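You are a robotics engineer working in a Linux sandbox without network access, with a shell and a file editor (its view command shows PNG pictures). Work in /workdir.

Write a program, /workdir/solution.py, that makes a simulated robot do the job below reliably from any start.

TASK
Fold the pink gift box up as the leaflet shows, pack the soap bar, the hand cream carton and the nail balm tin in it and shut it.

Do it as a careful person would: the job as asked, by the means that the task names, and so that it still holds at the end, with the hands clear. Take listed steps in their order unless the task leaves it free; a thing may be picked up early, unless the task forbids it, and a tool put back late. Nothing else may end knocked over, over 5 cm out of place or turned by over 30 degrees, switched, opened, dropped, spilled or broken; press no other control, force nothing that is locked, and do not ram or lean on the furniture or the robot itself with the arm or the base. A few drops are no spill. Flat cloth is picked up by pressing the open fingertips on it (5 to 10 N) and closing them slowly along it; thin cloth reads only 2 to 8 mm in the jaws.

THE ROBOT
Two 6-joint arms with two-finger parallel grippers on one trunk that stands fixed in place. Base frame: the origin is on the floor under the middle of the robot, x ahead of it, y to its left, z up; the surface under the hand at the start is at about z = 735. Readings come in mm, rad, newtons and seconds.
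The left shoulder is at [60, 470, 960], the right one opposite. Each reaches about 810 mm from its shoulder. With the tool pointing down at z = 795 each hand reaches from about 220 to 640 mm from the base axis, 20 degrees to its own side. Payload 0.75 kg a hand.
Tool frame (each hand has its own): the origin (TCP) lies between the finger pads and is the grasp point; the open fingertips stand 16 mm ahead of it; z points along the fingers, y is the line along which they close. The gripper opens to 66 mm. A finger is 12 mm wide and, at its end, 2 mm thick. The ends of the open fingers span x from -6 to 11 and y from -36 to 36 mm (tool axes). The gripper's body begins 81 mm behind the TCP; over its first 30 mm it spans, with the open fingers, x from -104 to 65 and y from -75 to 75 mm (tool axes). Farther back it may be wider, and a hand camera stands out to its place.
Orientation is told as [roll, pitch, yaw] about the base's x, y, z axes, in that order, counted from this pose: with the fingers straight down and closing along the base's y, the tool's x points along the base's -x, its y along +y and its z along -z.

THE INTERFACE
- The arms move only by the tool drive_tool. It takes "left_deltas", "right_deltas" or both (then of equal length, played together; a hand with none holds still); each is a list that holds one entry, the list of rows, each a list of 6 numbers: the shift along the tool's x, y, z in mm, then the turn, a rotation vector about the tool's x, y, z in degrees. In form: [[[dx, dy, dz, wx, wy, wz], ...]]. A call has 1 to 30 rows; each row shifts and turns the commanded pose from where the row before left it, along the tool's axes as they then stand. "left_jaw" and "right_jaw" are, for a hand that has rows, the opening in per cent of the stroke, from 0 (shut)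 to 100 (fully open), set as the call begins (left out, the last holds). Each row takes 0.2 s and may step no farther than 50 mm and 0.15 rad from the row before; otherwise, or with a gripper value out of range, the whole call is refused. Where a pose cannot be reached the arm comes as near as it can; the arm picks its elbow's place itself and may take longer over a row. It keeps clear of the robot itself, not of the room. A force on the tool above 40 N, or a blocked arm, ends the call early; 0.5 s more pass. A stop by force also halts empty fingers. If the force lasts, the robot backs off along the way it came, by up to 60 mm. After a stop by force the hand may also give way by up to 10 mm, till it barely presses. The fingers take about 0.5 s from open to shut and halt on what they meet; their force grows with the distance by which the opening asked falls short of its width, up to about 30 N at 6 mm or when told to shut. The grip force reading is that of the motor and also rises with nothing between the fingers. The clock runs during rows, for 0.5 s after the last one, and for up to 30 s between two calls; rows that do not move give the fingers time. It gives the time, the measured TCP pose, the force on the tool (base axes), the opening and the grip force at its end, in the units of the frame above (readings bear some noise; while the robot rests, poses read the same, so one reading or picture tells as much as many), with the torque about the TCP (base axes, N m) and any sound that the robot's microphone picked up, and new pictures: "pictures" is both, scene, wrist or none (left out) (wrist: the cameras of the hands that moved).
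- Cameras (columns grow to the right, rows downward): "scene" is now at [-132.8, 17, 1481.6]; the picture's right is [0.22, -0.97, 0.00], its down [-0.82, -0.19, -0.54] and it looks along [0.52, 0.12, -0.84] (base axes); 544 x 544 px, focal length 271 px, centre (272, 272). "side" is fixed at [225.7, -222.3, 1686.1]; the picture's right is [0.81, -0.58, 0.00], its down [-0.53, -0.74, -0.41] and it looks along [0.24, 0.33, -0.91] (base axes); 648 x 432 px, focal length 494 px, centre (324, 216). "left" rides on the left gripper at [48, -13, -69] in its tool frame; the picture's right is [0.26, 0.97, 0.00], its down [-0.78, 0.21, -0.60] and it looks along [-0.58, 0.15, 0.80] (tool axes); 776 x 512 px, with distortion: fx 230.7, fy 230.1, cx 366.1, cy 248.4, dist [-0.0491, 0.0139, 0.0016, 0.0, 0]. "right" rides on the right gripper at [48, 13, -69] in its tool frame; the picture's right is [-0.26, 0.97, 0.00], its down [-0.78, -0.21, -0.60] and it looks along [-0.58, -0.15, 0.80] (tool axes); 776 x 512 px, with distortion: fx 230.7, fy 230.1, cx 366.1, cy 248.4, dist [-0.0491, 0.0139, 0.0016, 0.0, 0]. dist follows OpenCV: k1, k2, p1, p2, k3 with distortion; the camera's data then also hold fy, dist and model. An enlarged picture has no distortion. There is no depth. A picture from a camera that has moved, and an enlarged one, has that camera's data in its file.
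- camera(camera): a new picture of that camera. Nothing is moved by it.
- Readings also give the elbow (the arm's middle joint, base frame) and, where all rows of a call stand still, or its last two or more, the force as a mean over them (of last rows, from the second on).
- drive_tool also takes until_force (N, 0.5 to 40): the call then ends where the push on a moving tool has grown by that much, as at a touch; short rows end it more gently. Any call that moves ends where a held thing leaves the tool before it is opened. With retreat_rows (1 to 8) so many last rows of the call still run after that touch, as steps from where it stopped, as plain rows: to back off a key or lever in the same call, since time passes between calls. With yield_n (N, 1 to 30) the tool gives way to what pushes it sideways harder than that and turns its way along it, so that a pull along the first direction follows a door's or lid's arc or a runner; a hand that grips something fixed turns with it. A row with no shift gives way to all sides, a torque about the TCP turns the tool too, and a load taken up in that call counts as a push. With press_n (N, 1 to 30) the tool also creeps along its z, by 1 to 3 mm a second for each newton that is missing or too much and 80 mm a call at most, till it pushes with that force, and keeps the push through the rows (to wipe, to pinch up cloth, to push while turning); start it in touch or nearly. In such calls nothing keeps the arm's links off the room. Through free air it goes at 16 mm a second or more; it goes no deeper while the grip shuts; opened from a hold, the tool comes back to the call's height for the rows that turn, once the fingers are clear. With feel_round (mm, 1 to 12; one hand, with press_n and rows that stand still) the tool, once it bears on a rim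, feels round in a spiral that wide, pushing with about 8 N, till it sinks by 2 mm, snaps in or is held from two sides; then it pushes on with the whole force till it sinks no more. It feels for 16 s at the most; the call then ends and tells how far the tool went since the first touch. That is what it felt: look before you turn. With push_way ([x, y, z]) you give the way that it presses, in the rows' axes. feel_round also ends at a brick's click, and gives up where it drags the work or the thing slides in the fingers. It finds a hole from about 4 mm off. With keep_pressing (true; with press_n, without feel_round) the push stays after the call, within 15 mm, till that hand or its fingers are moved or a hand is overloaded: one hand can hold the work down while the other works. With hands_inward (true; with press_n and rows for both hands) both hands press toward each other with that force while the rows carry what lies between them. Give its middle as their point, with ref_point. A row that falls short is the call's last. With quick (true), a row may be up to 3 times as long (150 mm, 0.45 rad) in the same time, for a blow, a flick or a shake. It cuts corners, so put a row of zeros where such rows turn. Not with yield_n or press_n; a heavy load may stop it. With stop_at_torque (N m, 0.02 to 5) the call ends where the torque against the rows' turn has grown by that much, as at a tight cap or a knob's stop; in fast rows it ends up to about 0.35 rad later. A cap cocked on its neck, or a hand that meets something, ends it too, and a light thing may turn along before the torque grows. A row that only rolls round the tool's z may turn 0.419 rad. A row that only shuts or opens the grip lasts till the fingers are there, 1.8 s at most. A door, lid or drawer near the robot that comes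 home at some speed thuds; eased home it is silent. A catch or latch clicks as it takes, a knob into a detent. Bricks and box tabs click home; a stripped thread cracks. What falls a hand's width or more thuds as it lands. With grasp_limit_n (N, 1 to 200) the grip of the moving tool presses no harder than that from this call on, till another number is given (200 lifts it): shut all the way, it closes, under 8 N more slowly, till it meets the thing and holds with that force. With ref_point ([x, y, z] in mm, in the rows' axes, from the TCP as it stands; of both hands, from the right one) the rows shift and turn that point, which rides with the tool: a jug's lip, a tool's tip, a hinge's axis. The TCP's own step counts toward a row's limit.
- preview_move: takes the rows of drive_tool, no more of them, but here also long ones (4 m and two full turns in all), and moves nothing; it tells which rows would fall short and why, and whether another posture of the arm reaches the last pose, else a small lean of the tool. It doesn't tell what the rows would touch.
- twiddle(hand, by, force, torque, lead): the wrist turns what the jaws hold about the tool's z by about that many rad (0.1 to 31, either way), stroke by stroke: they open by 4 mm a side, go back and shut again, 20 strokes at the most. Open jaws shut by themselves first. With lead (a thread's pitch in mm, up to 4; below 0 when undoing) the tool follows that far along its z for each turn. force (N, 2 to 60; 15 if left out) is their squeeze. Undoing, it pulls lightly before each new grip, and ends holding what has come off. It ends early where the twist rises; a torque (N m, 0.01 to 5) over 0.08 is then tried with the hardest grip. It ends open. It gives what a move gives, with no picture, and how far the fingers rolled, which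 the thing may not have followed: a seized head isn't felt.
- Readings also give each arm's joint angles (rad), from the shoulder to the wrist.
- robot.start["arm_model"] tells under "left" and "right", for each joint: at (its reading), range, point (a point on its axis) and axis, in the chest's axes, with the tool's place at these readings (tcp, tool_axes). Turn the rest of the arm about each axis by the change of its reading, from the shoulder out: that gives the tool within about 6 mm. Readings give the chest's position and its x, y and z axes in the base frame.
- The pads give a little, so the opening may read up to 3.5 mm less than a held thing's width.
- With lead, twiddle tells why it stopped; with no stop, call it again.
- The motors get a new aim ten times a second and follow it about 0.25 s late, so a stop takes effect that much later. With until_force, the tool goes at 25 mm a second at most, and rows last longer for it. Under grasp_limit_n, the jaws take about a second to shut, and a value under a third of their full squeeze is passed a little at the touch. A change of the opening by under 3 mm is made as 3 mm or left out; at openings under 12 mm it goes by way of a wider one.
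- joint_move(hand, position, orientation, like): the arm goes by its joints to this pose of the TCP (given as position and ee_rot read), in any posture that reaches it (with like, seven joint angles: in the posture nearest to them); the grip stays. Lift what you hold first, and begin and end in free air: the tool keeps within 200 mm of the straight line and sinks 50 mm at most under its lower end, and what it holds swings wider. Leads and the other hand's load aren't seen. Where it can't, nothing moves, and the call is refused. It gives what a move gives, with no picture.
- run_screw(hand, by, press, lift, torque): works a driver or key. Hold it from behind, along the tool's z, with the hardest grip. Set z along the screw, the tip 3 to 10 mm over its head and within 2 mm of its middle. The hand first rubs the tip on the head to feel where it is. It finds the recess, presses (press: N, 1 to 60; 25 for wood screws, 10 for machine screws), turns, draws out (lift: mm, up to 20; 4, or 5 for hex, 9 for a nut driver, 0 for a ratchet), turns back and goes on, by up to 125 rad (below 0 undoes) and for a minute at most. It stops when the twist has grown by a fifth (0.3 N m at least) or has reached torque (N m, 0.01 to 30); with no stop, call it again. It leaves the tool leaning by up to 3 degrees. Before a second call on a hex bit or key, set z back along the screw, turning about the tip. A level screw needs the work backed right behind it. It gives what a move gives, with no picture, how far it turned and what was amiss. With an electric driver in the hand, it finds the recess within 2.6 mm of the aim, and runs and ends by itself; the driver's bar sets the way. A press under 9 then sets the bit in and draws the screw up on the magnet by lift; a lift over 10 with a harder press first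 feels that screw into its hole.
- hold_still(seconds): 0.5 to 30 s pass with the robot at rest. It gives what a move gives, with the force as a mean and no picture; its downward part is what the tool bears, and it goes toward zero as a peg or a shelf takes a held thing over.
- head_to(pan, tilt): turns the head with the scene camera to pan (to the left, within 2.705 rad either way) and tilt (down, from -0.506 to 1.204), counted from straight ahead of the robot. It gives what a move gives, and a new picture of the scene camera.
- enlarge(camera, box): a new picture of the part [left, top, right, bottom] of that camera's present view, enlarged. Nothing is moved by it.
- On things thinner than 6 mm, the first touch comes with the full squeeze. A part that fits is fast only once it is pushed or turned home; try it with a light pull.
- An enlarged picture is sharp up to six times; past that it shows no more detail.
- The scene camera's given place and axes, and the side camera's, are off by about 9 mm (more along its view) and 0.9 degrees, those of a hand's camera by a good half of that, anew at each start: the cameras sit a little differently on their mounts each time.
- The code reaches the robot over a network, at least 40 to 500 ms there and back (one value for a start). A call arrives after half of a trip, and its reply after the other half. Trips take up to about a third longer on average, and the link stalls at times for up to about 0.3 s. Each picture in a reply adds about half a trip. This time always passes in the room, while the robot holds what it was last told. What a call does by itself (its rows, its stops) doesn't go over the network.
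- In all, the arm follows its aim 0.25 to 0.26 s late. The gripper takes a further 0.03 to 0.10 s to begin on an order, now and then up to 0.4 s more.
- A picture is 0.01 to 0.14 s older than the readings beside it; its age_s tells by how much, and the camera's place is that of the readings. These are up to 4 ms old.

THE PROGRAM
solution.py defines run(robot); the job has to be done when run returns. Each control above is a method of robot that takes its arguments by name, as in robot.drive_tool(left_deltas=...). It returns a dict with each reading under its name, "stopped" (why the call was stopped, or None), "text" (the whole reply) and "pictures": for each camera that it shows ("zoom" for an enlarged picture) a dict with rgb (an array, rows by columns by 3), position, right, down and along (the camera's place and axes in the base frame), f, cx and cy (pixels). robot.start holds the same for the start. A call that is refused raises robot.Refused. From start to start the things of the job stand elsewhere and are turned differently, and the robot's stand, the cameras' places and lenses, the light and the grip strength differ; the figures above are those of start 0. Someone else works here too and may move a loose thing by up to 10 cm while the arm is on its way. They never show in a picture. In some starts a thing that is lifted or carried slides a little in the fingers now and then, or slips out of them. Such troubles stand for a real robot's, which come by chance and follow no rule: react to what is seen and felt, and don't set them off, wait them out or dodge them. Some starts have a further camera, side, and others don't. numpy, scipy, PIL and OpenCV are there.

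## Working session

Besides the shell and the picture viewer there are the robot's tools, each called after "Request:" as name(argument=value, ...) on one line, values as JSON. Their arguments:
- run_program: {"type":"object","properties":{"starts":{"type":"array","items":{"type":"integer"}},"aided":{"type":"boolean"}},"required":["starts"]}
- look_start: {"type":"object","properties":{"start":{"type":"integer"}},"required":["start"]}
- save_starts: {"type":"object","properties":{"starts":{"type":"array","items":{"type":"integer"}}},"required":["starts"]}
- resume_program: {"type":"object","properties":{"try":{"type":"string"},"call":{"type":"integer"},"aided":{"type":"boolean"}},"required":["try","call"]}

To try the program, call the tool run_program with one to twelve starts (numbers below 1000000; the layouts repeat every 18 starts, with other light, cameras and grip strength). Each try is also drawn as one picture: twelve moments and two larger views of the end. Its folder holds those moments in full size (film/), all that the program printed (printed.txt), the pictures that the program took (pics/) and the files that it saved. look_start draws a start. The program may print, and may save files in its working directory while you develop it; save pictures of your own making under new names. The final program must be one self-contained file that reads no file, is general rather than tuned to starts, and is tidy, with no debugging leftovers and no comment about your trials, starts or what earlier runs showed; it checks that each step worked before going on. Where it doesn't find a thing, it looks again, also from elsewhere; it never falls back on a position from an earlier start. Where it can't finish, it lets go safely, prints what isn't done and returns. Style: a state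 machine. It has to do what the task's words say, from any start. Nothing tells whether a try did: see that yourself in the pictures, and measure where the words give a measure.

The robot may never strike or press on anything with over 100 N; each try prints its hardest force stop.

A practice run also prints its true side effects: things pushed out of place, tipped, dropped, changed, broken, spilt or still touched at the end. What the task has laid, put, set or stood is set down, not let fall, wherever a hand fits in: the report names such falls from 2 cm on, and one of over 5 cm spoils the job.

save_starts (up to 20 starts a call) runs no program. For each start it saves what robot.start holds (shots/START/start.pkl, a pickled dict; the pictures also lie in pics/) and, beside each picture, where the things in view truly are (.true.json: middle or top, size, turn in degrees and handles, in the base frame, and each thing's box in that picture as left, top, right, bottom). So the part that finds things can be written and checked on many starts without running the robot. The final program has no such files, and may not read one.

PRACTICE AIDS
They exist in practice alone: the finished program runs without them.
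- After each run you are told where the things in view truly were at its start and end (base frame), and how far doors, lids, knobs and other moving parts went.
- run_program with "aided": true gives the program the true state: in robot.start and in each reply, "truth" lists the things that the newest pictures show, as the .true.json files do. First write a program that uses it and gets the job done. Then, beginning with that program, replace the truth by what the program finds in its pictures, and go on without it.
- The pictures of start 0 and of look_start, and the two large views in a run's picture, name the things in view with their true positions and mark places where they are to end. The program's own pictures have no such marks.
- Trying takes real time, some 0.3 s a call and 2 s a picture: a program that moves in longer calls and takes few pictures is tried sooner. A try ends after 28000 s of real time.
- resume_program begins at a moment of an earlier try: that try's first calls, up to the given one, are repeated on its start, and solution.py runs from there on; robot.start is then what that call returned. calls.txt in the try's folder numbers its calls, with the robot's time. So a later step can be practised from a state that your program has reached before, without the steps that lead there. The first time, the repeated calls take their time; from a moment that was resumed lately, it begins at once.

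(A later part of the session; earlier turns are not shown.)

```bash
cd /workdir; cat src/f_plan.py src/g_scene.py
```

```text
# ---------------------------------------------------------------- clearance and the choice of postures

class Solid:
    """A convex body."""

    def __init__(self, corners):
        self.corners = np.array(corners, float)
        self.planes = np.unique(ConvexHull(self.corners).equations.round(5), axis=0)

    def distances(self, points):
        return (points @ self.planes[:, :3].T + self.planes[:, 3]).max(-1)

    def distance(self, points):
        return self.distances(points).min(initial=FAR)

    def edge_points(self, step):
        on = np.abs(self.corners @ self.planes[:, :3].T + self.planes[:, 3]) < 0.02
        return np.vstack([np.linspace(a, b, 2 + int(np.linalg.norm(b - a) / step))
                          for i, a in enumerate(self.corners) for j, b in enumerate(self.corners[:i])
                          if (on[i] & on[j]).sum() > 1])


def block(xs, ys, zs):
    return Solid([(x, y, z) for x in xs for y in ys for z in zs])


FAR = 60.0
FINGER = Solid(np.vstack([finger_corners(1, 0, 65), finger_corners(1, 0, 65)[4:] - (0, 0, 32)]))
BODY = [block((-32, 32), (-76, 76), (-125, -80)), block((-38, 38), (-38, 38), (-235, -80)),
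        block((25, 66), (-30, 30), (-105, -62)), block((-118, -30), (-33, 33), (-142, -88))]
BODY_POINTS = np.vstack([part.edge_points(16) for part in BODY])
FINGER_POINTS = FINGER.edge_points(10)
DECK, DECK_FRONT = 843.0, 190.0
PLATFORM = block((-400, DECK_FRONT), (-620, 620), (DECK - 60, DECK))
FOREARM = 38.0
BALLS = np.array([(3, 1, 6, 12), (3, 4, -16, 18), (0, 10, -44, 26), (3, -1, 6, 12), (3, -4, -16, 18), (0, -10, -44, 26),
                  (0, 52, -100, 34), (0, -52, -100, 34), (0, 0, -100, 44), (45, 0, -84, 35), (-55, 0, -115, 38),
                  (-92, 0, -115, 38), (0, 0, -150, 44), (0, 0, -200, 44)], float)
RADII = np.r_[BALLS[:, 3], [FOREARM] * 6]


def balls(p, R, gap, elbow):
    """The middles of the balls that cover a hand and its forearm, for one pose or for many."""
    spread = np.sign(BALLS[:, 1]) * (np.arange(len(BALLS)) < 6) * np.asarray(gap, float)[..., None] / 2
    hand = p[..., None, :] + (BALLS[:, :3] + spread[..., None] * vec(0, 1, 0)) @ R.swapaxes(-1, -2)
    wrist = hand[..., -1:, :]
    return np.concatenate([hand, wrist + (elbow[..., None, :] - wrist) * np.linspace(1 / 6, 1, 6)[:, None]], -2)


def apart(one, other):
    """The room between two arms, each given by one or more sets of balls."""
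    gaps = cdist(one.reshape(-1, 3), other.reshape(-1, 3)) - np.resize(RADII, other.size // 3)
    return (gaps.min(1) - np.resize(RADII, one.size // 3)).min()


@lru_cache(None)
def hand_points(gap):
    finger = FINGER_POINTS + (0, gap / 2, 0)
    return np.vstack([finger, finger * (1, -1, 1), BODY_POINTS])


def hand_distance(pose, gap, points, fingers=True):
    """How far points are from the hand's body and, if asked, from its fingers."""
    local = (points - pose.p) @ pose.R
    local[:, 1] = np.abs(local[:, 1])
    local = local[(np.abs(local - (-25, 0, -110)) < (125, 105, 155)).all(1)]
    distance = min(part.distance(local) for part in BODY)
    return min(distance, FINGER.distance(local - (0, gap / 2, 0))) if fingers else distance


class Stage:
    """A moment of a move: all points that the hand's body has to miss, and those that its fingers have to miss too."""

    def __init__(self, everything, shunned=None):
        self.everything = everything
        self.shunned = everything if shunned is None else shunned

    @classmethod
    def of(cls, carton, touch=()):
        return cls(carton.points(), carton.points([name for name in PANELS if name not in touch]))

    def room(self, pose, gap):
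        return min(hand_distance(pose, gap, self.shunned) * 2 - 2, hand_distance(pose, gap, self.everything, False) - 4)


class Way:
    """One way to do a move: for each stage a tool pose in the box frame and a gap of the jaws."""

    def __init__(self, poses, gaps, effort=0.0, **details):
        self.poses, self.gaps, self.effort = poses, np.broadcast_to(gaps, len(poses)), effort
        self.__dict__.update(details)


class Move:
    """Something for a hand to do. Helpers are moves of the other hand, each with the stages it goes along with."""

    def __init__(self, what, ways, stages, helpers=(), sides=SIDES):
        self.what, self.ways, self.stages, self.helpers, self.sides = what, ways, stages, helpers, sides
        self.p = np.array([[pose.p for pose in way.poses] for way in ways])
        self.R = np.array([[pose.R for pose in way.poses] for way in ways])
        self.gaps, self.efforts = np.array([way.gaps for way in ways]), np.array([way.effort for way in ways])
        points = np.array([stage.everything for stage in stages])
        self.swept = points[:, np.ptp(points, axis=0).max(1) > 1].reshape(-1, 3)[::2]
        self.meets, self.rooms = (), {}

    def room(self, way):
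        """A way's least spare room from the box and the table; the fingers may come closer than the rest."""
        if way not in self.rooms:
            self.rooms[way] = min(min(pose(BODY_POINTS)[:, 2].min() - 6, stage.room(pose, gap))
                                  for pose, gap, stage in zip(way.poses, way.gaps, self.stages))
        return self.rooms[way]


class Plan:
    """A way of a move, taken by one arm with the box at a given place."""

    def __init__(self, arm, move, way, place, path, elbows, cost):
        self.arm, self.move, self.way, self.place, self.path, self.elbows, self.cost = arm, move, way, place, path, elbows, cost
        self.tightness = None

    @property
    def poses(self):
        return [self.place @ pose for pose in self.way.poses]

    @cached_property
    def bulk(self):
        poses = self.poses
        return balls(np.array([pose.p for pose in poses]), np.array([pose.R for pose in poses]), self.way.gaps, self.elbows)


class Planner(Motion):
    """Picks postures that reach well and keep clear, and travels between them."""

    def __init__(self, robot):
        super().__init__(robot)
        self.carton = None
        self.fixtures = {"platform": PLATFORM}

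    @property
    def box(self):
        """The carton in its own frame."""
        return self.carton.at(Pose())

    def other(self, arm):
        return self.arms["right" if arm.side == "left" else "left"]

    def free(self, points, apart_from=()):
        """How far points are from all that stands about besides the box."""
        return min(fixture.distance(points) for name, fixture in self.fixtures.items() if name not in apart_from)

    def clearance(self, pose, gap, bulk, box_points, meets=()):
        """The hand's and the forearm's spare room from what stands about, and the forearm's from the box."""
        forearm = bulk[-7:]
        return min(self.free(pose(hand_points(round(gap))), meets) - 4, self.free(forearm) - FOREARM + 5,
                   cdist(forearm, box_points).min(initial=2 * FAR) - FOREARM)

    def bulk(self, arm, q=None, gap=None):
        q = arm.q if q is None else q
        pose = arm.true_pose(q)
        return balls(pose.p, pose.R, arm.gap if gap is None else gap, arm.frames(q)[1][2])

    @staticmethod
    def reach(move, place, arm):
        """For each way: its cost with that of stretching and of a straight wrist, its joint path and the elbow's."""
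        q, span, elbows = arm.postures(place(move.p), place.R @ move.R)
        q = np.unwrap(q, axis=2)
        spare = (np.minimum(q - arm.limits[:, 0], arm.limits[:, 1] - q) * vec(1, 3, 1, 1, 1, 1)).min((2, 3))
        bend = np.abs(q[..., 4]).min(2)
        twist = np.abs(np.diff(q[..., 3], axis=2)).sum(2)
        cost = (np.maximum(0, span.max(1) - 540) / 25) ** 2 + (np.maximum(0, 0.65 - bend) / 0.2) ** 2 + 0.6 * twist \
            + 0.25 * np.abs(q[..., 3]).max(2) ** 2 + 0.5 * (q[..., 0, 4] < 0) + np.maximum(0, 0.4 - spare) * 4
        cost[(spare < 0.1) | (bend < 0.22) | (span.max(1) > 592)] = np.inf
        return cost.min(0) + move.efforts, q[cost.argmin(0), np.arange(len(move.ways))], elbows

    def rank(self, move, place, arm):
        """An arm's plans for a move, cheapest first."""
        costs, paths, elbows = self.reach(move, place, arm)
        return [Plan(arm, move, move.ways[i], place, paths[i], elbows[i], costs[i])
                for i in np.argsort(costs)[:np.isfinite(costs).sum()] if move.rooms.get(move.ways[i], 0) >= 0]

    def tightness(self, plan):
        """What it costs that a plan passes close to things; no price will do if it meets one."""
        if plan.tightness is None:
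            room = plan.move.room(plan.way)
            for i, stage in enumerate(plan.move.stages):
                if room >= 0:
                    pose, box_points = plan.place @ plan.way.poses[i], plan.place(stage.everything[::8])
                    room = min(room, self.clearance(pose, plan.way.gaps[i], plan.bulk[i], box_points, plan.move.meets))
            plan.tightness = np.inf if room < 0 else (max(0, 14 - room) / 7) ** 2
        return plan.tightness

    def best(self, plans, beside, limit=np.inf):
        """The cheapest of ranked plans that keeps clear of everything, the other arm's bulk included: cost and plan."""
        best = None
        for plan in plans:
            if plan.cost >= limit:
                break
            room = apart(plan.bulk, beside) if plan.tightness != np.inf else 0
            cost = plan.cost + (np.inf if room < 8 else (max(0, 40 - room) / 16) ** 2)
            if cost < limit and cost + self.tightness(plan) < limit:
                limit, best = cost + plan.tightness, plan
        return limit if best else np.inf, best

    def team(self, move, place, limit=40.0):
        """The cheapest plans for a move and its helpers with the box at a place: cost and plans."""
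        squeeze = (max(0, 8 - self.free(place(move.swept))) / 2.5) ** 2
        best = []
        for arm in (self.arms[side] for side in move.sides):
            helps = None
            works = (work for work in self.rank(move, place, arm)
                     if squeeze + work.cost < limit and squeeze + work.cost + self.tightness(work) < limit)
            for work in islice(works, 16):
                helps = helps or [self.rank(helper, place, self.other(arm)) for helper, _ in move.helpers]
                cost, plans = squeeze + work.cost + work.tightness, [work]
                for ranked, (_, stages) in zip(helps, move.helpers):
                    extra, plan = self.best(ranked, work.bulk[stages], (limit - cost) / 0.6)
                    cost, plans = cost + 0.6 * extra, plans + [plan]
                if cost < limit:
                    limit, best = cost, plans
        return limit if best else np.inf, best

    def travel(self, arm, q, gap=None, load=()):
        """Goes to a posture by the joints, as high as it takes; `load` has a held thing's points in the tool frame."""
        stage = Stage(self.carton.points() if self.carton else np.empty((0, 3)))
        other, widest = self.bulk(self.other(arm)), max(arm.gap, gap or 0)

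        def room(q):
            pose, bulk = arm.true_pose(q), self.bulk(arm, q, widest)
            rooms = [self.clearance(pose, widest, bulk, stage.everything[::6]), stage.room(pose, widest),
                     apart(bulk, other) - 5, pose(hand_points(round(widest)))[:, 2].min() - TABLE - 8]
            if len(load):
                rooms += [cdist(pose(load), stage.everything).min() - 8, self.free(pose(load)) - 5]
            return min(rooms)

        def raised(q, height):
            return q - vec(0, height / max(300, np.linalg.norm(arm.frames(q)[0].p - arm.pivots[1])), 0, 0, 0, 0)
        start, best = arm.q_goal, (-np.inf, None)
        wanted = min(25, room(start) - 1, room(q) - 1)
        for first, last in ((0, 0), (40, 40), (0, 90), (90, 0), (90, 90), (160, 60), (60, 160), (160, 160), (250, 250)):
            corners = [start, raised(start, first), raised(q, last), q]
            path = np.vstack([np.linspace(a, b, 2 + int(np.abs((b - a) * JOINT_PACE).max() / 0.06))[1:]
                              for a, b in zip(corners, corners[1:]) if (a != b).any()] + [q])
            best = max(best, (min(map(room, path)), path), key=lambda way: way[0])
            if best[0] >= wanted:
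                break
        if best[0] < min(wanted, 0) - 3:
            raise Trouble(f"the {arm.side} hand finds no free way")
        self.glide(arm, best[1], gap)

    def glide(self, arm, path, gap=None):
        """Follows a joint path, starting and ending gently."""
        path = np.vstack([arm.q_goal, path])
        way = np.r_[0, np.cumsum(np.abs(np.diff(path, axis=0) * JOINT_PACE).max(1) + 1e-9)]
        count = int(way[-1] / 0.085) + 3
        marks = way[-1] * (0.5 - 0.5 * np.cos(np.pi * np.arange(1, count + 1) / count))
        rows = np.stack([np.interp(marks, way, joint) for joint in path.T], 1)
        self.play(arm, rows, np.zeros(3), gap, free=True)

    def park(self, arm):
        """Takes a hand out of the way and out of the pictures."""
        q = arm.postures(vec(330, arm.sign * 420, 1000), TOOL_DOWN)[0][0]
        q[5] = np.clip(arm.q_goal[5], -1.5, 1.5)
        if np.abs(q - arm.q_goal)[:3].max() > 0.1:
            self.travel(arm, q)


# ---------------------------------------------------------------- things on the table

CELL = 4.0
GRID = np.stack(np.meshgrid(np.arange(-100, 1000, CELL), np.arange(-750, 800, CELL), indexing="ij"), -1)


def from_above(view, image, height=0.0):
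    """An image laid out on the table's grid, and where the view shows the table unhidden by the robot."""
    points = np.dstack([GRID, np.full(GRID.shape[:2], TABLE + height)])
    uv = (view.project(points) - 0.5).astype(np.float32)
    light = cv2.remap(view.light, uv, None, cv2.INTER_LINEAR)
    share = min(1, (DECK - TABLE) / (view.pose.p[2] - TABLE))
    seen = view.shows(points) & (GRID[..., 0] + share * (view.pose.p[0] - GRID[..., 0]) > DECK_FRONT)
    seen &= cv2.erode(light, np.ones((3, 3))) > 0.33 * np.percentile(view.light, 75)
    return cv2.remap(image, uv, None, cv2.INTER_LINEAR), seen


def match_shape(votes, polygon, yaws, border):
    """The pose at which a polygon holds most of the votes and its border fewest, with a score up to 1."""
    size = 2 * int((np.linalg.norm(polygon, axis=1).max() + border) / CELL) + 3
    best = (None, -np.inf)
    for yaw in yaws:
        inside = np.zeros((size, size), np.uint8)
        corners = (polygon @ turn(UP, yaw)[:2, :2].T / CELL + size // 2)[:, ::-1]
        cv2.fillPoly(inside, [np.round(corners * 16).astype(np.int32)], 1, shift=4)
        shape = 2.0 * inside - cv2.dilate(inside, np.ones((2 * int(border / CELL) + 1,) * 2))
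        score = cv2.filter2D(np.float32(votes), -1, np.float32(shape / np.abs(shape).sum()), borderType=cv2.BORDER_CONSTANT)
        if score.max() > best[1]:
            best = (box_pose(*GRID[np.unravel_index(score.argmax(), score.shape)], yaw), score.max())
    return best


def find_blank(view):
    """The flat blank's rough pose, and how well its shape stands out in pink."""
    pink, seen = from_above(view, view.pink)
    if seen.sum() < 3000:
        return None, 0.0
    low, high = np.percentile(pink[seen], 25), np.sort(pink[seen])[-int(30000 / CELL ** 2)]
    votes = np.clip(2 * (pink - low) / max(0.02, high - low) - 1, -1, 1) * seen
    return match_shape(votes, OUTLINE, range(-180, 180, 2), 24)


class Thing:
    """A block with rounded upright edges, known by a tint: past given levels, or else past the table's."""

    def __init__(self, name, size, radius, tint, levels=None, slot=None):
        self.name, self.size, self.tint, self.levels, self.slot = name, vec(*size), tint, levels, slot
        bearings = np.array([quarter + step for quarter in range(0, 360, 90) for step in (1, 23, 45, 67, 89)])
        rays = np.c_[cosd(bearings), sind(bearings)]
        self.outline = np.sign(rays) * (self.size[:2] / 2 - radius) + radius * rays
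        self.corners = np.array([(*corner, z) for z in (0, size[2]) for corner in self.outline])
        self.round = 2 * radius == size[0]
        self.pose = None

    def solid(self):
        return Solid(self.pose(self.corners))

    def shade(self, view, distance):
        """The picture as +1 where it has this thing's tint, lettering filled in, and -1 elsewhere."""
        tint = view.tint(self.tint)
        low, high = self.levels or np.median(tint) + vec(0.015, 0.075)
        letters = np.ones((2 * int(3 * view.focal[0] / distance) + 1,) * 2)
        return cv2.morphologyEx(np.clip(2 * (tint - low) / (high - low) - 1, -1, 1), cv2.MORPH_CLOSE, letters)

    def search(self, view, foot, allowed=True):
        """The likeliest pose with the foot that high over the table, and its score."""
        votes, seen = from_above(view, self.shade(view, view.pose.p[2] - TABLE), foot + self.size[2] / 2)
        yaws = [0] if self.round else range(0, 180, 6)
        pose, score = match_shape(np.where(allowed, votes * seen, -1), self.outline, yaws, 12)
        return pose.shifted(UP * foot), score

    def fit(self, view, pose):
        """Moves the pose until the outline lies on the picture's edges; also gives the share of it that does."""
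        distance = np.linalg.norm(pose.p - view.pose.p)
        shade, scale = self.shade(view, distance), view.focal[0] / distance
        for reach in (10, 6, 3, 3):
            corners = pose(self.corners)
            uv = view.project(corners)
            hull = ConvexHull(uv).vertices
            hull = np.r_[hull, hull[0]]
            sides = np.diff(uv[hull], axis=0)
            way = np.r_[0, np.cumsum(np.linalg.norm(sides, axis=1))]
            marks = (np.arange(80) + 0.5) / 80 * way[-1]
            points = pose.inv()(np.stack([np.interp(marks, way, axis) for axis in corners[hull].T], 1))
            normals = unit(sides)[np.searchsorted(way, marks) - 1, ::-1] * (1, -1) * scale
            offsets = np.arange(-reach - 1.5, reach + 1.6, 0.5)
            uv = view.project(pose(points))
            lines = uv[:, None] + offsets[:, None] * normals[:, None]
            falling = -5 * gaussian_filter1d(view.sample(shade, lines), 2, order=1)
            lit = view.sample(view.light, lines) > 70
            drop, shift = steepest(falling[:, 3:-3] * lit[:, 6:], offsets[3:-3])
            seen = (drop > 0.5) & view.shows(pose(points))

            def misfit(x):
                moved = view.project(pose.nudged(vec(x[0], x[1], 0, 0, 0, x[2] / 30))(points)) - uv
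                return np.r_[((moved * normals).sum(1) / scale ** 2 - shift)[seen], x / 20]
            fit = least_squares(misfit, np.zeros(3), loss="soft_l1", f_scale=0.7)
            pose = pose.nudged(vec(fit.x[0], fit.x[1], 0, 0, 0, fit.x[2] / 30))
        return pose, (np.abs(fit.fun[:-3]) < 2).sum() / len(points)


def make_tray():
    return Thing("tray", (180, 200, 9), 10, (0.15, 0.85, -1))


def make_gifts():
    """The gifts in the order of packing; the last pair tells how far from the box's middle each is to lie, and its turn."""
    return [Thing("hand cream carton", (90, 28, 20), 0.5, (0.15, -1, 0.85), (0.02, 0.2), (10, 90)),
            Thing("soap bar", (62, 40, 20), 3, (-0.9, 1, -0.1), (0.0, 0.12), (44, 0)),
            Thing("nail balm tin", (40, 40, 18), 20, (0.6, 0.4, -1), (0.28, 0.45), (54, 0))]


# The leaflet's drawings on its leaning sheet: across from the middle, up from the lower edge, width and height.
DRAWINGS = np.array([(-99, 51, 97, 75), (101, 47, 51, 71), (-146, 142, 86, 52), (-52, 139, 60, 62), (46, 137, 59, 73),
                     (150, 141, 87, 68), (-148, 220, 87, 44), (-48, 229, 82, 38), (49, 229, 80, 37), (154, 228, 86, 40)])
SHEET = np.array([(1, 0, 0), (0, sind(27), cosd(27))])
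EASEL = np.array([(x, y, z) for x in (-210, 210) for y, z in ((0, 0), (135, 265), (193, 0))], float)


def find_easel(view):
    """The pose of the leaflet's lower edge, from the pattern of its pink drawings, and a score up to 1."""
    rays = np.c_[cosd(np.arange(0, 360, 60)), sind(np.arange(0, 360, 60))]
    inner, outer = ((DRAWINGS[:, None, :2] + rays * (DRAWINGS[:, None, 2:] * share + margin)).reshape(-1, 2) @ SHEET
                    for share, margin in ((0.28, 0), (0.5, 9)))
    lit = view.light > 0.4 * np.percentile(view.light, 75)
    votes = np.clip((view.pink - np.median(view.pink[lit])) / 0.04, 0, 1) * lit
    best = (vec(700, 200, -60), -np.inf)
    for spread, counts in (((300, 620, 90), (41, 83, 31)), ((20, 20, 6), (11, 11, 9))):
        xs, ys, yaws = (np.linspace(at - wide, at + wide, count) for at, wide, count in zip(best[0], spread, counts))
        places = np.array([(x, y, TABLE) for x in xs for y in ys])
        for yaw in yaws:
            points = places[:, None] + np.vstack([inner, outer]) @ turn(UP, yaw).T
            samples = view.sample(votes, view.project(points)) * view.shows(points)
            scores = samples[:, :len(inner)].mean(1) - samples[:, len(inner):].mean(1)
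            if scores.max() > best[1]:
                best = (vec(*places[scores.argmax(), :2], yaw), scores.max())
    return box_pose(*best[0]), best[1]


def find_brink(view):
    """For each cell of the grid, how far it is from where the brown floor shows beyond the table's edge."""
    brown, seen = from_above(view, view.tint((0.5, 0.5, -1)))
    floor = cv2.morphologyEx(np.uint8((brown > 0.33) & seen), cv2.MORPH_OPEN, np.ones((15, 15)))
    floor = np.uint8(cv2.dilate(floor, np.ones((15, 15))) & (brown > 0.33) & seen)
    return cv2.distanceTransform(1 - floor, cv2.DIST_L2, 3) * CELL


def on_grid(values, points):
    cells = np.round((points[..., :2] - GRID[0, 0]) / CELL).astype(int)
    return values[tuple(np.moveaxis(np.clip(cells, 0, np.array(values.shape) - 1), -1, 0))]
```

```bash
cd /workdir; cat src/h_moves.py
```

```text
# ---------------------------------------------------------------- folding moves
# A move is worked out in the box frame, from a carton that lies at the origin.

X_AXIS, Y_AXIS = vec(1, 0, 0), vec(0, 1, 0)
NO_PUSH = np.zeros(3)
FLIPS = (1, -1)
DWELL = 8.0
FULL_GRIP = 200
SKIN = Solid(finger_corners(1, 0, 60)).edge_points(1.5)
SHUT_SKIN = np.vstack([SKIN, SKIN * (1, -1, 1)])
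PANEL_EDGES = {name: ConvexHull(panel[3]).equations for name, panel in PANELS.items()}


def side_of(name):
    return -1 if "left" in name else 1


def drawn_back(pose, distance):
    return pose.shifted(-distance * pose.R[:, 2])


def clamp(box, name, spot, inward, pitch, flip):
    """The tool pose with a fingertip on each face of a panel, pointing along `inward` turned by the pitch."""
    frame = box.frame(name)
    normal = frame.R[:, 2]
    return tool_pose(frame(vec(*spot, 0)), turn(normal, pitch) @ axes_of(frame.R @ inward, flip * normal))


def press_on(box, name, spot, R, finger, gap):
    """The tool pose at which one finger, with its tip over a spot, just touches a panel's outer face."""
    frame, edges = box.frame(name), PANEL_EDGES[name]
    pose = tool_pose(frame(vec(*spot, 0)), R, TIP + (0, finger * (gap / 2 + 0.4), 0))
    skin = (frame.inv() @ pose)((SKIN + (0, gap / 2, 0)) * (1, finger, 1) if gap else SHUT_SKIN)
    over = (skin[:, :2] @ edges[:, :2].T + edges[:, 2] < 0).all(1)
    return pose.shifted(-frame.R[:, 2] * (skin[over, 2].max() + CARD / 2))


def pad(finger, gap, depth=0.0):
    """The point of a finger's inner face that lies `depth` behind its tip."""
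    return TIP + (0, finger * (gap / 2 - 0.4 + 0.095 * depth), -depth)


class Pin(Move):
    """Bears on the box with shut fingers, clear of all that stands up in the given stages."""

    def __init__(self, ways, stages, force):
        points = np.vstack([stage.everything for stage in stages])
        points = points[np.unique(np.round(points / 3), axis=0, return_index=True)[1]]
        super().__init__("hold the box down", ways, [Stage(points[points[:, 2] > CARD + 2])] * 2)
        self.force = force

    @staticmethod
    def way(touch, effort):
        return Way([drawn_back(touch, 25).shifted(8 * UP), touch.shifted(5 * UP)], 0, effort, touch=touch)

    @classmethod
    @lru_cache(None)
    def ways_to(cls, xs, ys, on_wall=False, effort=0.0):
        """Ways to set the fingertips on a flat panel, or the fingers' flank on a side wall."""
        ways = []
        for lean, azimuth, yaw in product((0, 15, 27, 38, 48, 60), range(0, 360, 30), range(0, 360, 45)):
            R = axes_of(pointing(azimuth, lean), pointing(yaw))
            skin = (SHUT_SKIN - TIP) @ R.T
            for x in xs:
                if -np.sign(x) * R[0, 2] > 0.5 if on_wall else lean < 50 and (lean or not azimuth):
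                    flank = skin[np.abs(12 - np.sign(x) * skin[:, 0]) < 1.2] if on_wall else skin
                    tip = vec(x, 0, HEIGHT + 1 if on_wall else CARD) - flank[flank[:, 2].argmin()]
                    ways += [cls.way(tool_pose(tip + y * Y_AXIS, R), effort + (lean / (70 if on_wall else 40)) ** 2)
                             for y in ys]
        return ways

    @classmethod
    def behind(cls, stages):
        xs = (-65, -30, 30, 65)
        return cls(cls.ways_to(xs, (30, 85)) + cls.ways_to(xs, (150,), effort=3)
                   + cls.ways_to((-HALF_X, HALF_X), (-15, 10, 35), on_wall=True, effort=4), stages, 10)

    def perform(self, job, plan):
        arm, touch = plan.arm, plan.place @ plan.way.touch
        job.approach(plan)
        job.move(arm, touch.shifted(7 * UP), free=True)
        if touch(TIP)[2] > TABLE + 20:
            job.settle(arm, touch.shifted(4 * UP), 0.9)
        job.move(arm, touch.shifted(0.5 * UP), speed=2, rest=0)
        job.press(arm, self.force)

    def release(self, job, plan):
        job.move(plan.arm, plan.poses[1], speed=3, push=NO_PUSH, rest=0)
        job.move(plan.arm, plan.poses[0])


class Fold(Move):
    """Lifts a flat panel or bends it over: one fingertip bears inside the crease while the other draws the edge in."""

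    LEVEL, ROLL, PUSH, LIFTED = -1.6, 35, 12, 39

    def __init__(self, box, name, top, inset):
        parent, point, axis, outline = PANELS[name]
        self.axis = vec(*axis, 0)
        self.out = cross(UP, self.axis)
        corners = np.c_[outline, np.zeros(len(outline))]
        widths = (corners - vec(*point, 0)) @ self.out
        self.width = widths.max()
        self.middle = corners[widths > self.width - 0.5].mean(0) - self.width * self.out
        self.angle, self.top = max(0, box.angles[name]), top
        self.straddle = min(inset, FULL_GAP - 4.5 - self.width * cosd(self.angle - 3))
        if self.angle < self.LIFTED:
            self.inset = self.straddle = min(self.straddle, 14)
            keys = [(self.angle, -2, 66), (self.angle + 22, self.ROLL / 2, 60), (45, self.ROLL, 66)]
        else:
            self.inset = inset
            keys = [(self.angle, -2, 66), (self.angle, self.last_roll(), 66), (top, self.last_roll(), 10)]
        keys, ways = keys[:1] + keys, []
        for along, pitch, flip in product((0,) if "wing" in name else (-30, 0, 30), range(-36, 37, 12), FLIPS):
            way = Way([None] * 4, [key[2] for key in keys], (pitch / 20) ** 2 + (along / 40) ** 2,
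                      along=along, pitch=pitch, flip=flip)
            way.poses = [self.pose(way, roll, gap) for _, roll, gap in keys]
            way.poses[0] = way.poses[0].shifted(58 * UP + (self.inset - self.straddle) * self.out)
            ways.append(way)
        touch = (parent, name, name + " front ear", name + " back ear")
        super().__init__("fold the " + name, ways, [Stage.of(box.bent({name: key[0]}), touch) for key in keys])

    def pose(self, way, roll, gap):
        """The inner fingertip stands at the inset while the hand rolls over it."""
        R = turn(self.axis, roll) @ turn(self.out, way.pitch) @ axes_of(-UP, way.flip * self.out)
        corner = pad(-way.flip, gap) - (4.85 * np.sign(R[2, 0]) * bool(way.pitch), 0, 0)
        return tool_pose(self.middle - self.inset * self.out + way.along * self.axis + 3.5 * UP, R, corner)

    def last_roll(self):
        """The roll that keeps the inner finger clear of the panel when it is bent farthest."""
        left = 178.5 - self.top
        slope = np.degrees(np.arctan2(self.width * sind(left), self.width * cosd(left) - self.inset + 3))
        return np.clip(85 - slope, 25, self.ROLL) if self.top > 120 else self.ROLL

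    def span(self, angle, roll):
        """The gap at which the outer finger holds the panel at an angle."""
        depth = self.width * sind(angle - roll) - self.inset * sind(roll)
        by_edge = self.inset * cosd(roll) + self.width * cosd(angle - roll) - 0.095 * depth - 1
        return max(by_edge, (self.inset * sind(angle) + 1) / sind(angle - roll) if angle - roll > 60 else 0)

    def perform(self, job, plan):
        arm, (hover, level) = plan.arm, plan.poses[:2]

        def pose(*key):
            return plan.place @ self.pose(plan.way, *key)
        job.approach(plan)
        job.move(arm, hover.shifted(-52 * UP), speed=12, free=True)
        job.move(arm, level.shifted(6 * UP), speed=3, free=True)
        job.settle(arm, level.shifted(6 * UP), tries=2)
        job.move(arm, level, speed=2, rest=0)
        job.press(arm, self.PUSH)
        self.inset = (self.middle - (plan.place.inv() @ arm.true_pose())(pad(-plan.way.flip, arm.gap))) @ self.out
        (self.lift if self.angle < self.LIFTED else self.bend)(job, arm, pose)
        job.move(arm, level.shifted(6 * UP), push=NO_PUSH, speed=4, rest=0)
        job.move(arm, hover)

    def lift(self, job, arm, pose):
        """Pinches the panel's edge and rolls it up, stroke by stroke."""
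        angle = self.angle
        for _ in range(5):
            gap = self.span(angle, 0)
            job.move(arm, pose(self.LEVEL, gap), speed=1.5, jaw=gap)
            job.move(arm, jaw=gap - 16, grasp_limit_n=7)
            held = arm.gap > gap - 14.5 or angle > 12
            job.say("stroke", self.inset, angle, gap, arm.gap, held)
            while angle > 12 and self.span(angle, 0) > arm.gap + 3.5:
                angle += 1
            rolls = np.linspace(0, self.ROLL, 9)[1:]
            angles = rolls + np.degrees(np.arcsin(np.minimum(0.9, sind(angle + 1) + self.inset * sind(rolls) / self.width)))
            job.move(arm, *[pose(roll, self.span(bent, roll) - roll / 9) for roll, bent in zip(rolls, angles)],
                     speed=6, rest=8)
            angle = SET_SHARE * angles[-1] - 7 if held else max(angle, 4)
            self.let_go(job, arm, pose, self.ROLL)
            if angle > self.LIFTED:
                break

    def bend(self, job, arm, pose):
        """Shuts the jaws step by step, so that the outer finger bends the panel past upright."""
        last = self.span(self.angle, 6)
        job.move(arm, pose(6, min(last, FULL_GAP)), speed=4, jaw=last, rest=0)
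        for angle in np.linspace(self.angle, self.top, 120):
            roll = np.clip(angle - 72, 6, self.last_roll())
            gap = self.span(angle, roll)
            if last - gap > (2 if angle == self.top else 5.5):
                job.move(arm, pose(roll, gap), speed=30, jaw=gap, rest=0, grasp_limit_n=14)
                last = gap
                if arm.gap > gap + 13:
                    job.say("jammed", angle, gap, arm.gap)
                    return self.let_go(job, arm, pose, roll)
        if self.top > 120:
            job.move(arm, pose(roll, gap), speed=3, push=-16 * UP, jaw=0, rest=2)
        job.wait(DWELL)
        job.probe(arm, "bent", self.inset, gap)
        return self.let_go(job, arm, pose, roll)

    def let_go(self, job, arm, pose, roll):
        for gap in np.linspace(arm.gap, FULL_GAP, 2 + int((FULL_GAP - arm.gap) / 14))[1:]:
            job.move(arm, pose(roll, gap), jaw=gap, rest=0, speed=12, grasp_limit_n=FULL_GRIP, push=-10 * UP)
        job.move(arm, pose(self.LEVEL, FULL_GAP), speed=12, rest=0, push=-self.PUSH * UP)


class Lead(Move):
    """Clamps an upright panel from above and leads the box through states; it dwells between two legs."""

    def __init__(self, what, grips, legs, pitches, speed):
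        self.legs, self.speed = legs, speed
        states = [legs[0][0]] + legs[0][::max(1, len(legs[0]) // 5)] + [legs[0][-1]] + [legs[-1][-1]] * 2
        ways = []
        for (name, y, effort), pitch, flip in product(grips, pitches, FLIPS):
            grip = (name, (side_of(name) * 122, y), -side_of(name) * X_AXIS, pitch, flip)
            poses = [clamp(state, *grip) for state in states]
            poses[0], poses[-1] = drawn_back(poses[0], 42), drawn_back(poses[-1], 42)
            ways.append(Way(poses, [20, 20] + [2] * (len(poses) - 4) + [16, 16], effort + (pitch / max(pitches)) ** 2,
                            grip=grip))
        super().__init__(what, ways, [Stage.of(state, [grip[0] for grip in grips]) for state in states])

    @classmethod
    def swivel(cls, box, ear, top):
        """Swings an ear inward round its crease, well past square."""
        wall, angle = PANELS[ear][0], box.angles[ear]
        square = box.bent({wall: min(90, box.angles[wall])})
        legs = [[square.bent({ear: between}) for between in np.linspace(*leg)[1:]] for leg in ((angle, top, 16), (top, 88, 6))]
        move = cls("fold the " + ear, [(ear, -94 if "front" in ear else 94, 0)], [[box] + legs[0], legs[1]],
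                   range(-30, 31, 10), 22)
        spots = Pin.ways_to((-68, -35, 0, 35, 68), (-150, -90, 0, 90, 150)) \
            + Pin.ways_to((-side_of(ear) * HALF_X,), (-35, 0, 35), on_wall=True, effort=4)
        move.helpers = [(Pin(spots, move.stages, 8), slice(None))]
        return move

    @classmethod
    def by_wall(cls, what, *legs):
        walls = [wall for wall in SIDES if legs[0][0].angles[wall] > 60]
        return cls(what, [(wall, y, (y / 30) ** 2) for wall in walls for y in (-15, 0, 15)], legs, range(-50, 51, 10), 14)

    @classmethod
    def tip_forward(cls, box, top):
        """Bends the front crease by tipping the box forward onto its front wall."""
        states = [box.at(pivot(vec(0, -HALF_Y, CARD / 2), X_AXIS, angle)).bent({"front": max(angle, box.angles["front"])})
                  for angle in np.linspace(0, top, 8)]
        back = [state.bent({"front": max(state.angles["front"], 0.54 * top)}) for state in states[::-1]]
        return cls.by_wall("raise the front wall", states, back)

    @classmethod
    def rock(cls, what, box, *angles):
        """Rocks the box about its back crease, through these angles of its floor."""
        angles = (box.angles["floor"],) + angles
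        return cls.by_wall(what, *[[box.bent({"floor": angle, "back": max(angle, box.angles["back"])})
                                    for angle in np.linspace(first, last, 8)] for first, last in zip(angles, angles[1:])])

    @classmethod
    def drag(cls, box, lane, tray=None):
        """Slides the box along a free lane. A tray that lies on the blank is held back by its far side."""
        move = cls.by_wall("move the box", [box] + [box.at(place.shifted(3 * UP)) for place in lane] + [box.at(lane[-1])])
        move.swept = move.swept[:0]
        if tray:
            touches = [(tray.shifted(2.5 * UP) @ way.touch, way.effort) for way in Pin.ways_to((-74, 0, 74), (-84, 0, 84))]
            aways = cdist([touch(TIP) for touch, _ in touches], box.points()[::3]).min(1)
            pin = Pin([Pin.way(touch, effort + (80 / away) ** 2) for (touch, effort), away in zip(touches, aways)],
                      move.stages, 6)
            pin.meets = ("tray",)
            move.helpers = [(pin, slice(None))]
        return move

    def perform(self, job, plan, pin=None):
        arm = plan.arm
        if pin:
            pin.move.perform(job, pin)
        job.approach(plan)
        job.move(arm, plan.poses[1], speed=10, free=True)
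        job.move(arm, jaw=0, rest=2, grasp_limit_n=FULL_GRIP)
        job.say("clamped", arm.gap)
        for leg in self.legs:
            job.move(arm, *[plan.place @ clamp(state, *plan.way.grip) for state in leg[1:]], speed=self.speed)
            if leg is not self.legs[-1]:
                job.wait(DWELL)
                job.probe(arm, "top")
        job.move(arm, jaw=16)
        job.move(arm, plan.poses[-1], speed=12)
        if pin:
            pin.move.release(job, pin)


def curled(box, front, curl):
    return box.bent({"front": front, "rim": min(90, curl), "inner": max(0, curl - 90)})


class Curl(Move):
    """Forks the front wall up, takes its top between the jaws and bends that inward at the rim."""

    FORK, SLOTS = 44, [10, 10, 10, 7, 7, 30, 30]

    def __init__(self, box):
        front = box.angles["front"]
        shares = (0, 0, 0, 0.28, 0.56, 0.81, 1)
        lifts = [box.bent({"front": front + (76 - front) * share}) for share in shares]
        bends = [curled(box, *key) for key in ((76, 0), (66, 14), (53, 35), (40, 58), (28, 82), (38, 45), (38, 45))]
        ways = []
        for x, lean, pitch, flip in product(range(-40, 41, 20), (0, 12), range(-30, 31, 10), FLIPS):
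            R = turn(Y_AXIS, pitch) @ axes_of(-UP, flip * Y_AXIS)
            poses = [tool_pose(state.frame("inner")(vec(x + 60 * tand(pitch), -165.1 - 2 * share, 0)),
                               turn(X_AXIS, lean * (1 - share)) @ R, pad(-flip, self.FORK, 14 + 10 * share))
                     for share, state in zip(shares, lifts)]
            poses[1] = poses[1].shifted(-(10 + 14 * tand(lean + 5)) * Y_AXIS)
            poses[0] = poses[1].shifted(30 * UP)
            for state, slot in zip(bends[:-2], self.SLOTS):
                fulcrum = state.frame("front")(vec(x, -103.5 - state.angles["rim"] / 18, CARD / 2))
                lever = state.frame("inner")(vec(x, -167.1, -CARD / 2)) - fulcrum
                tilt = np.arctan2(-lever[1], lever[2]) - np.arcsin((slot - 0.8) / np.linalg.norm(lever)) - 0.095 / cosd(pitch)
                poses.append(tool_pose(fulcrum, rot(tilt * X_AXIS) @ R, pad(flip, slot)))
            poses.append(clamp(bends[-1], "inner", (x, -140), Y_AXIS, pitch, flip))
            ways.append(Way(poses + [drawn_back(poses[-1], 55)], [self.FORK] * 7 + self.SLOTS,
                            ((12 - lean) / 20) ** 2 + (pitch / 30) ** 2, flip=flip))
        stages = [Stage.of(state, ("inner", "rim", "front")) for state in lifts + bends]
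        super().__init__("bend the front wall's top", ways, stages, [(Pin.behind(stages), slice(None))])

    def perform(self, job, plan, pin):
        arm, poses, wide = plan.arm, plan.poses, self.SLOTS[0] + 8
        pin.move.perform(job, pin)
        job.approach(plan)
        job.move(arm, poses[1], speed=8, free=True)
        job.move(arm, poses[2], speed=4)
        job.move(arm, *poses[3:7], speed=6)
        job.move(arm, poses[6].shifted(-plan.way.flip * poses[6].R[:, 1] * (self.FORK - wide) / 2), speed=12, jaw=wide, rest=0)
        job.move(arm, poses[7], speed=8)
        job.move(arm, jaw=self.SLOTS[0])
        for pose, gap in zip(poses[8:12], self.SLOTS[1:]):
            job.move(arm, pose, speed=12, jaw=gap)
        job.wait(DWELL)
        job.probe(arm, "bent")
        job.move(arm, poses[12], speed=14, jaw=self.SLOTS[-1])
        job.move(arm, poses[13], speed=12)
        pin.move.release(job, pin)


class Roll(Move):
    """Pushes the front wall upright, wipes the inner wall down inside it, and has the rim pressed until the tabs click."""

    def __init__(self, box):
        front, curl = box.angles["front"], box.angles["rim"] + box.angles["inner"]
        # the front wall's angle, the curl, the fingertip's distance from the rim, the gap
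        keys = [(front - 10, curl, 39, 0), (front - 10, curl, 39, 0), (front + 4, curl + 6, 39, 0), (76, curl + 18, 39, 16),
                (84, max(72, curl + 22), 40, 36), (86, max(92, curl + 26), 40, 60), (88, max(115, curl + 30), 40, 60),
                (90, 135, 41, 46), (90, 152, 42, 32), (90, 166, 42, 20), (90, 180, 42, 8)]
        states = [curled(box, *key[:2]) for key in keys]
        ways = []
        for x, pitch, flip in product((-40, -15, 15, 40), range(-30, 31, 15), FLIPS):
            R = turn(Y_AXIS, pitch) @ axes_of(-UP, flip * Y_AXIS)
            poses = [press_on(state, "inner", (x, -116.2 - key[2]), R, flip, key[3]) for key, state in zip(keys, states)]
            poses[0] = poses[0].shifted(30 * UP)
            ways.append(Way(poses, [key[3] for key in keys], (pitch / 30) ** 2))
        stages = [Stage.of(state, ("front", "rim", "inner", "left front ear", "right front ear"))
                  for state in [box, box] + states[2:]]
        on_rim = [Pin.way(tool_pose((x, -56, 54.5), axes_of(pointing(90 + 90 * np.sign(x) + skew, lean), flip * X_AXIS)),
                          (lean / 40) ** 2)
                  for x, lean, skew, flip in product((-70, -50, 50, 70), (0, 15, 27, 38), (-30, 0, 30), FLIPS)]
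        super().__init__("roll the front wall in", ways, stages,
                         [(Pin.behind(stages), slice(None)), (Pin(on_rim, stages[-1:], 12), slice(-1, None))])

    def perform(self, job, plan, pin, press):
        arm, poses = plan.arm, plan.poses
        pin.move.perform(job, pin)
        job.approach(plan)
        job.move(arm, poses[1], speed=8, free=True)
        for pose, gap in zip(poses[2:], plan.way.gaps[2:]):
            job.move(arm, pose, speed=7, jaw=gap, rest=0)
        job.move(arm, jaw=0, rest=3, grasp_limit_n=FULL_GRIP)
        job.move(arm, jaw=0, rest=3, grasp_limit_n=4)
        job.probe(arm, "pinched")
        pin.move.release(job, pin)
        press.move.perform(job, press)
        press.move.release(job, press)
        job.move(arm, jaw=30, rest=3, grasp_limit_n=FULL_GRIP)
        job.move(arm, poses[-1].shifted(65 * UP), speed=12)


def fork(lean, flip, way):
    """A hand with its jaws along x that leans along +y or -y: its axes, its tips' foremost edge, its flank's overhang."""
    R = turn(X_AXIS, way * lean) @ axes_of(-UP, flip * X_AXIS)
    camera_ahead = way * R[1, 0] > 0
    return R, vec(8.33 if camera_ahead else -1.37, 0, 16), (13.5 if camera_ahead else 20.5) - lean


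class Shut(Move):
    """Pushes the back wall up and the lid over, while the other hand holds the box and then tucks the flap in."""

    GAP, AJAR = 60, 57

    def __init__(self, box):
        back, lid, flap = (box.angles[name] for name in ("back", "lid", "flap"))
        keys = [(back + (90 - back) * share, lid, flap) for share in (0, 0, 0, 1 / 3, 2 / 3, 1)] \
            + [(91, lid + (self.AJAR + 3 - lid) * share, flap) for share in (1 / 4, 2 / 4, 3 / 4, 1)] \
            + [(90, self.AJAR + 3, 105), (90, 77, 100), (90, 92, 90)]
        states = [box.bent(dict(zip(("back", "lid", "flap"), key))) for key in keys]
        ways = []
        for first, last, flip in product((-15, 0, 15), (10, 20, 30, 40), FLIPS):
            poses = [self.push(state, first, last, flip) for state in states]
            poses[1] = poses[1].shifted((14 + max(0, 45 * tand(fork(first, flip, -1)[2]))) * Y_AXIS)
            poses[0] = poses[1].shifted(50 * UP)
            ways += self.across(poses, ((last - 25) / 25) ** 2 + ((first - 15) / 30) ** 2)
        stages = [Stage.of(state, ("lid", "flap", "left wing", "right wing")) for state in states]
        pin = Pin(Pin.ways_to((-HALF_X, HALF_X), (-38,), on_wall=True), stages[5:8], 12)
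        super().__init__("shut the lid", ways, stages, [(pin, slice(10)), (self.tuck(box, states[10]), slice(9, 12))])

    def across(self, poses, effort):
        return [Way([pose.shifted(x * X_AXIS) for pose in poses], self.GAP, effort + (x / 20) ** 2) for x in (-20, 0, 20)]

    def push(self, box, first, last, flip):
        """The fingers' flank meets the lid's edge while the lid leans back; later their tips meet its face."""
        tilt = box.angles["back"] + box.angles["lid"] - 90
        R, edge, overhang = fork(np.interp(tilt, (-50, 10), (first, last)), flip, -1)
        if tilt >= overhang:
            return press_on(box, "lid", (flip * self.GAP / 2, 161.5), R, 1, self.GAP)
        depth = np.interp(tilt, (-50, -10), (25, 62.5))
        return tool_pose(box.frame("lid")(vec(0, 224, -CARD / 2)) + depth * pointing(90, overhang), R, edge)

    def tuck(self, box, tucked):
        """The move that pushes the flap's edge in over the front wall."""
        track = [box.bent({"back": 90, "lid": self.AJAR, "flap": flap}).frame("flap")(vec(0, 269.3, -CARD / 2))
                 for flap in np.linspace(box.angles["flap"], 105, 5)]
        track[-1][1] = -48
        track = [track[0] + (0, -14, 40), track[0] + (0, -14, 0)] + track
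        ways = []
        for lean, flip in product((10, 18, 26, 34, 42), FLIPS):
            R, edge, overhang = fork(lean, flip, 1)
            depths = np.clip(np.array(track)[:, 2] - 60.5 - 9.7 * sind(lean), 0, 20)
            poses = [tool_pose(point - depth * vec(0, tand(overhang) * (point[1] < -49), 1), R, edge)
                     for point, depth in zip(track, depths)]
            ways += self.across(poses + [poses[-1].shifted(vec(0, -45, 20))], ((overhang + 3) / 15) ** 2)
        stage = Stage.of(tucked, ("flap", "front", "rim", "inner", "left front ear", "right front ear"))
        return Move("tuck the flap in", ways, [stage] * (len(track) + 1))

    def perform(self, job, plan, pin, tuck):
        arm, poses = plan.arm, plan.poses
        pin.move.perform(job, pin)
        job.approach(plan)
        job.move(arm, poses[1], speed=12, free=True)
        job.move(arm, *poses[2:6], speed=9)
        job.probe(pin.arm, "upright")
        job.move(arm, *poses[6:8], speed=5)
        job.move(arm, *poses[8:10], speed=3)
        job.probe(pin.arm, "ajar")
        pin.move.release(job, pin)
        job.carton = job.carton.bent({"back": 90, "lid": self.AJAR})
        job.travel(tuck.arm, tuck.path[0], self.GAP)
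        job.move(tuck.arm, tuck.poses[1], speed=8, free=True)
        job.probe(pin.arm, "ready")
        job.move(tuck.arm, *tuck.poses[2:5], speed=4)
        job.move(tuck.arm, *tuck.poses[5:-1], speed=3)
        job.probe(pin.arm, "in")
        job.move(arm, poses[11], speed=2)
        job.move(tuck.arm, tuck.poses[-1], speed=8)
        job.probe(pin.arm, "off")
        job.carton = job.carton.bent({"lid": 90, "flap": 90})
        job.park(tuck.arm)
        job.move(arm, poses[12], speed=2)
        job.press(arm, 8)
        job.wait(DWELL + 2)
        job.move(arm, poses[12].shifted(20 * UP), speed=3, push=NO_PUSH)
        job.move(arm, poses[12].shifted(60 * UP))
```

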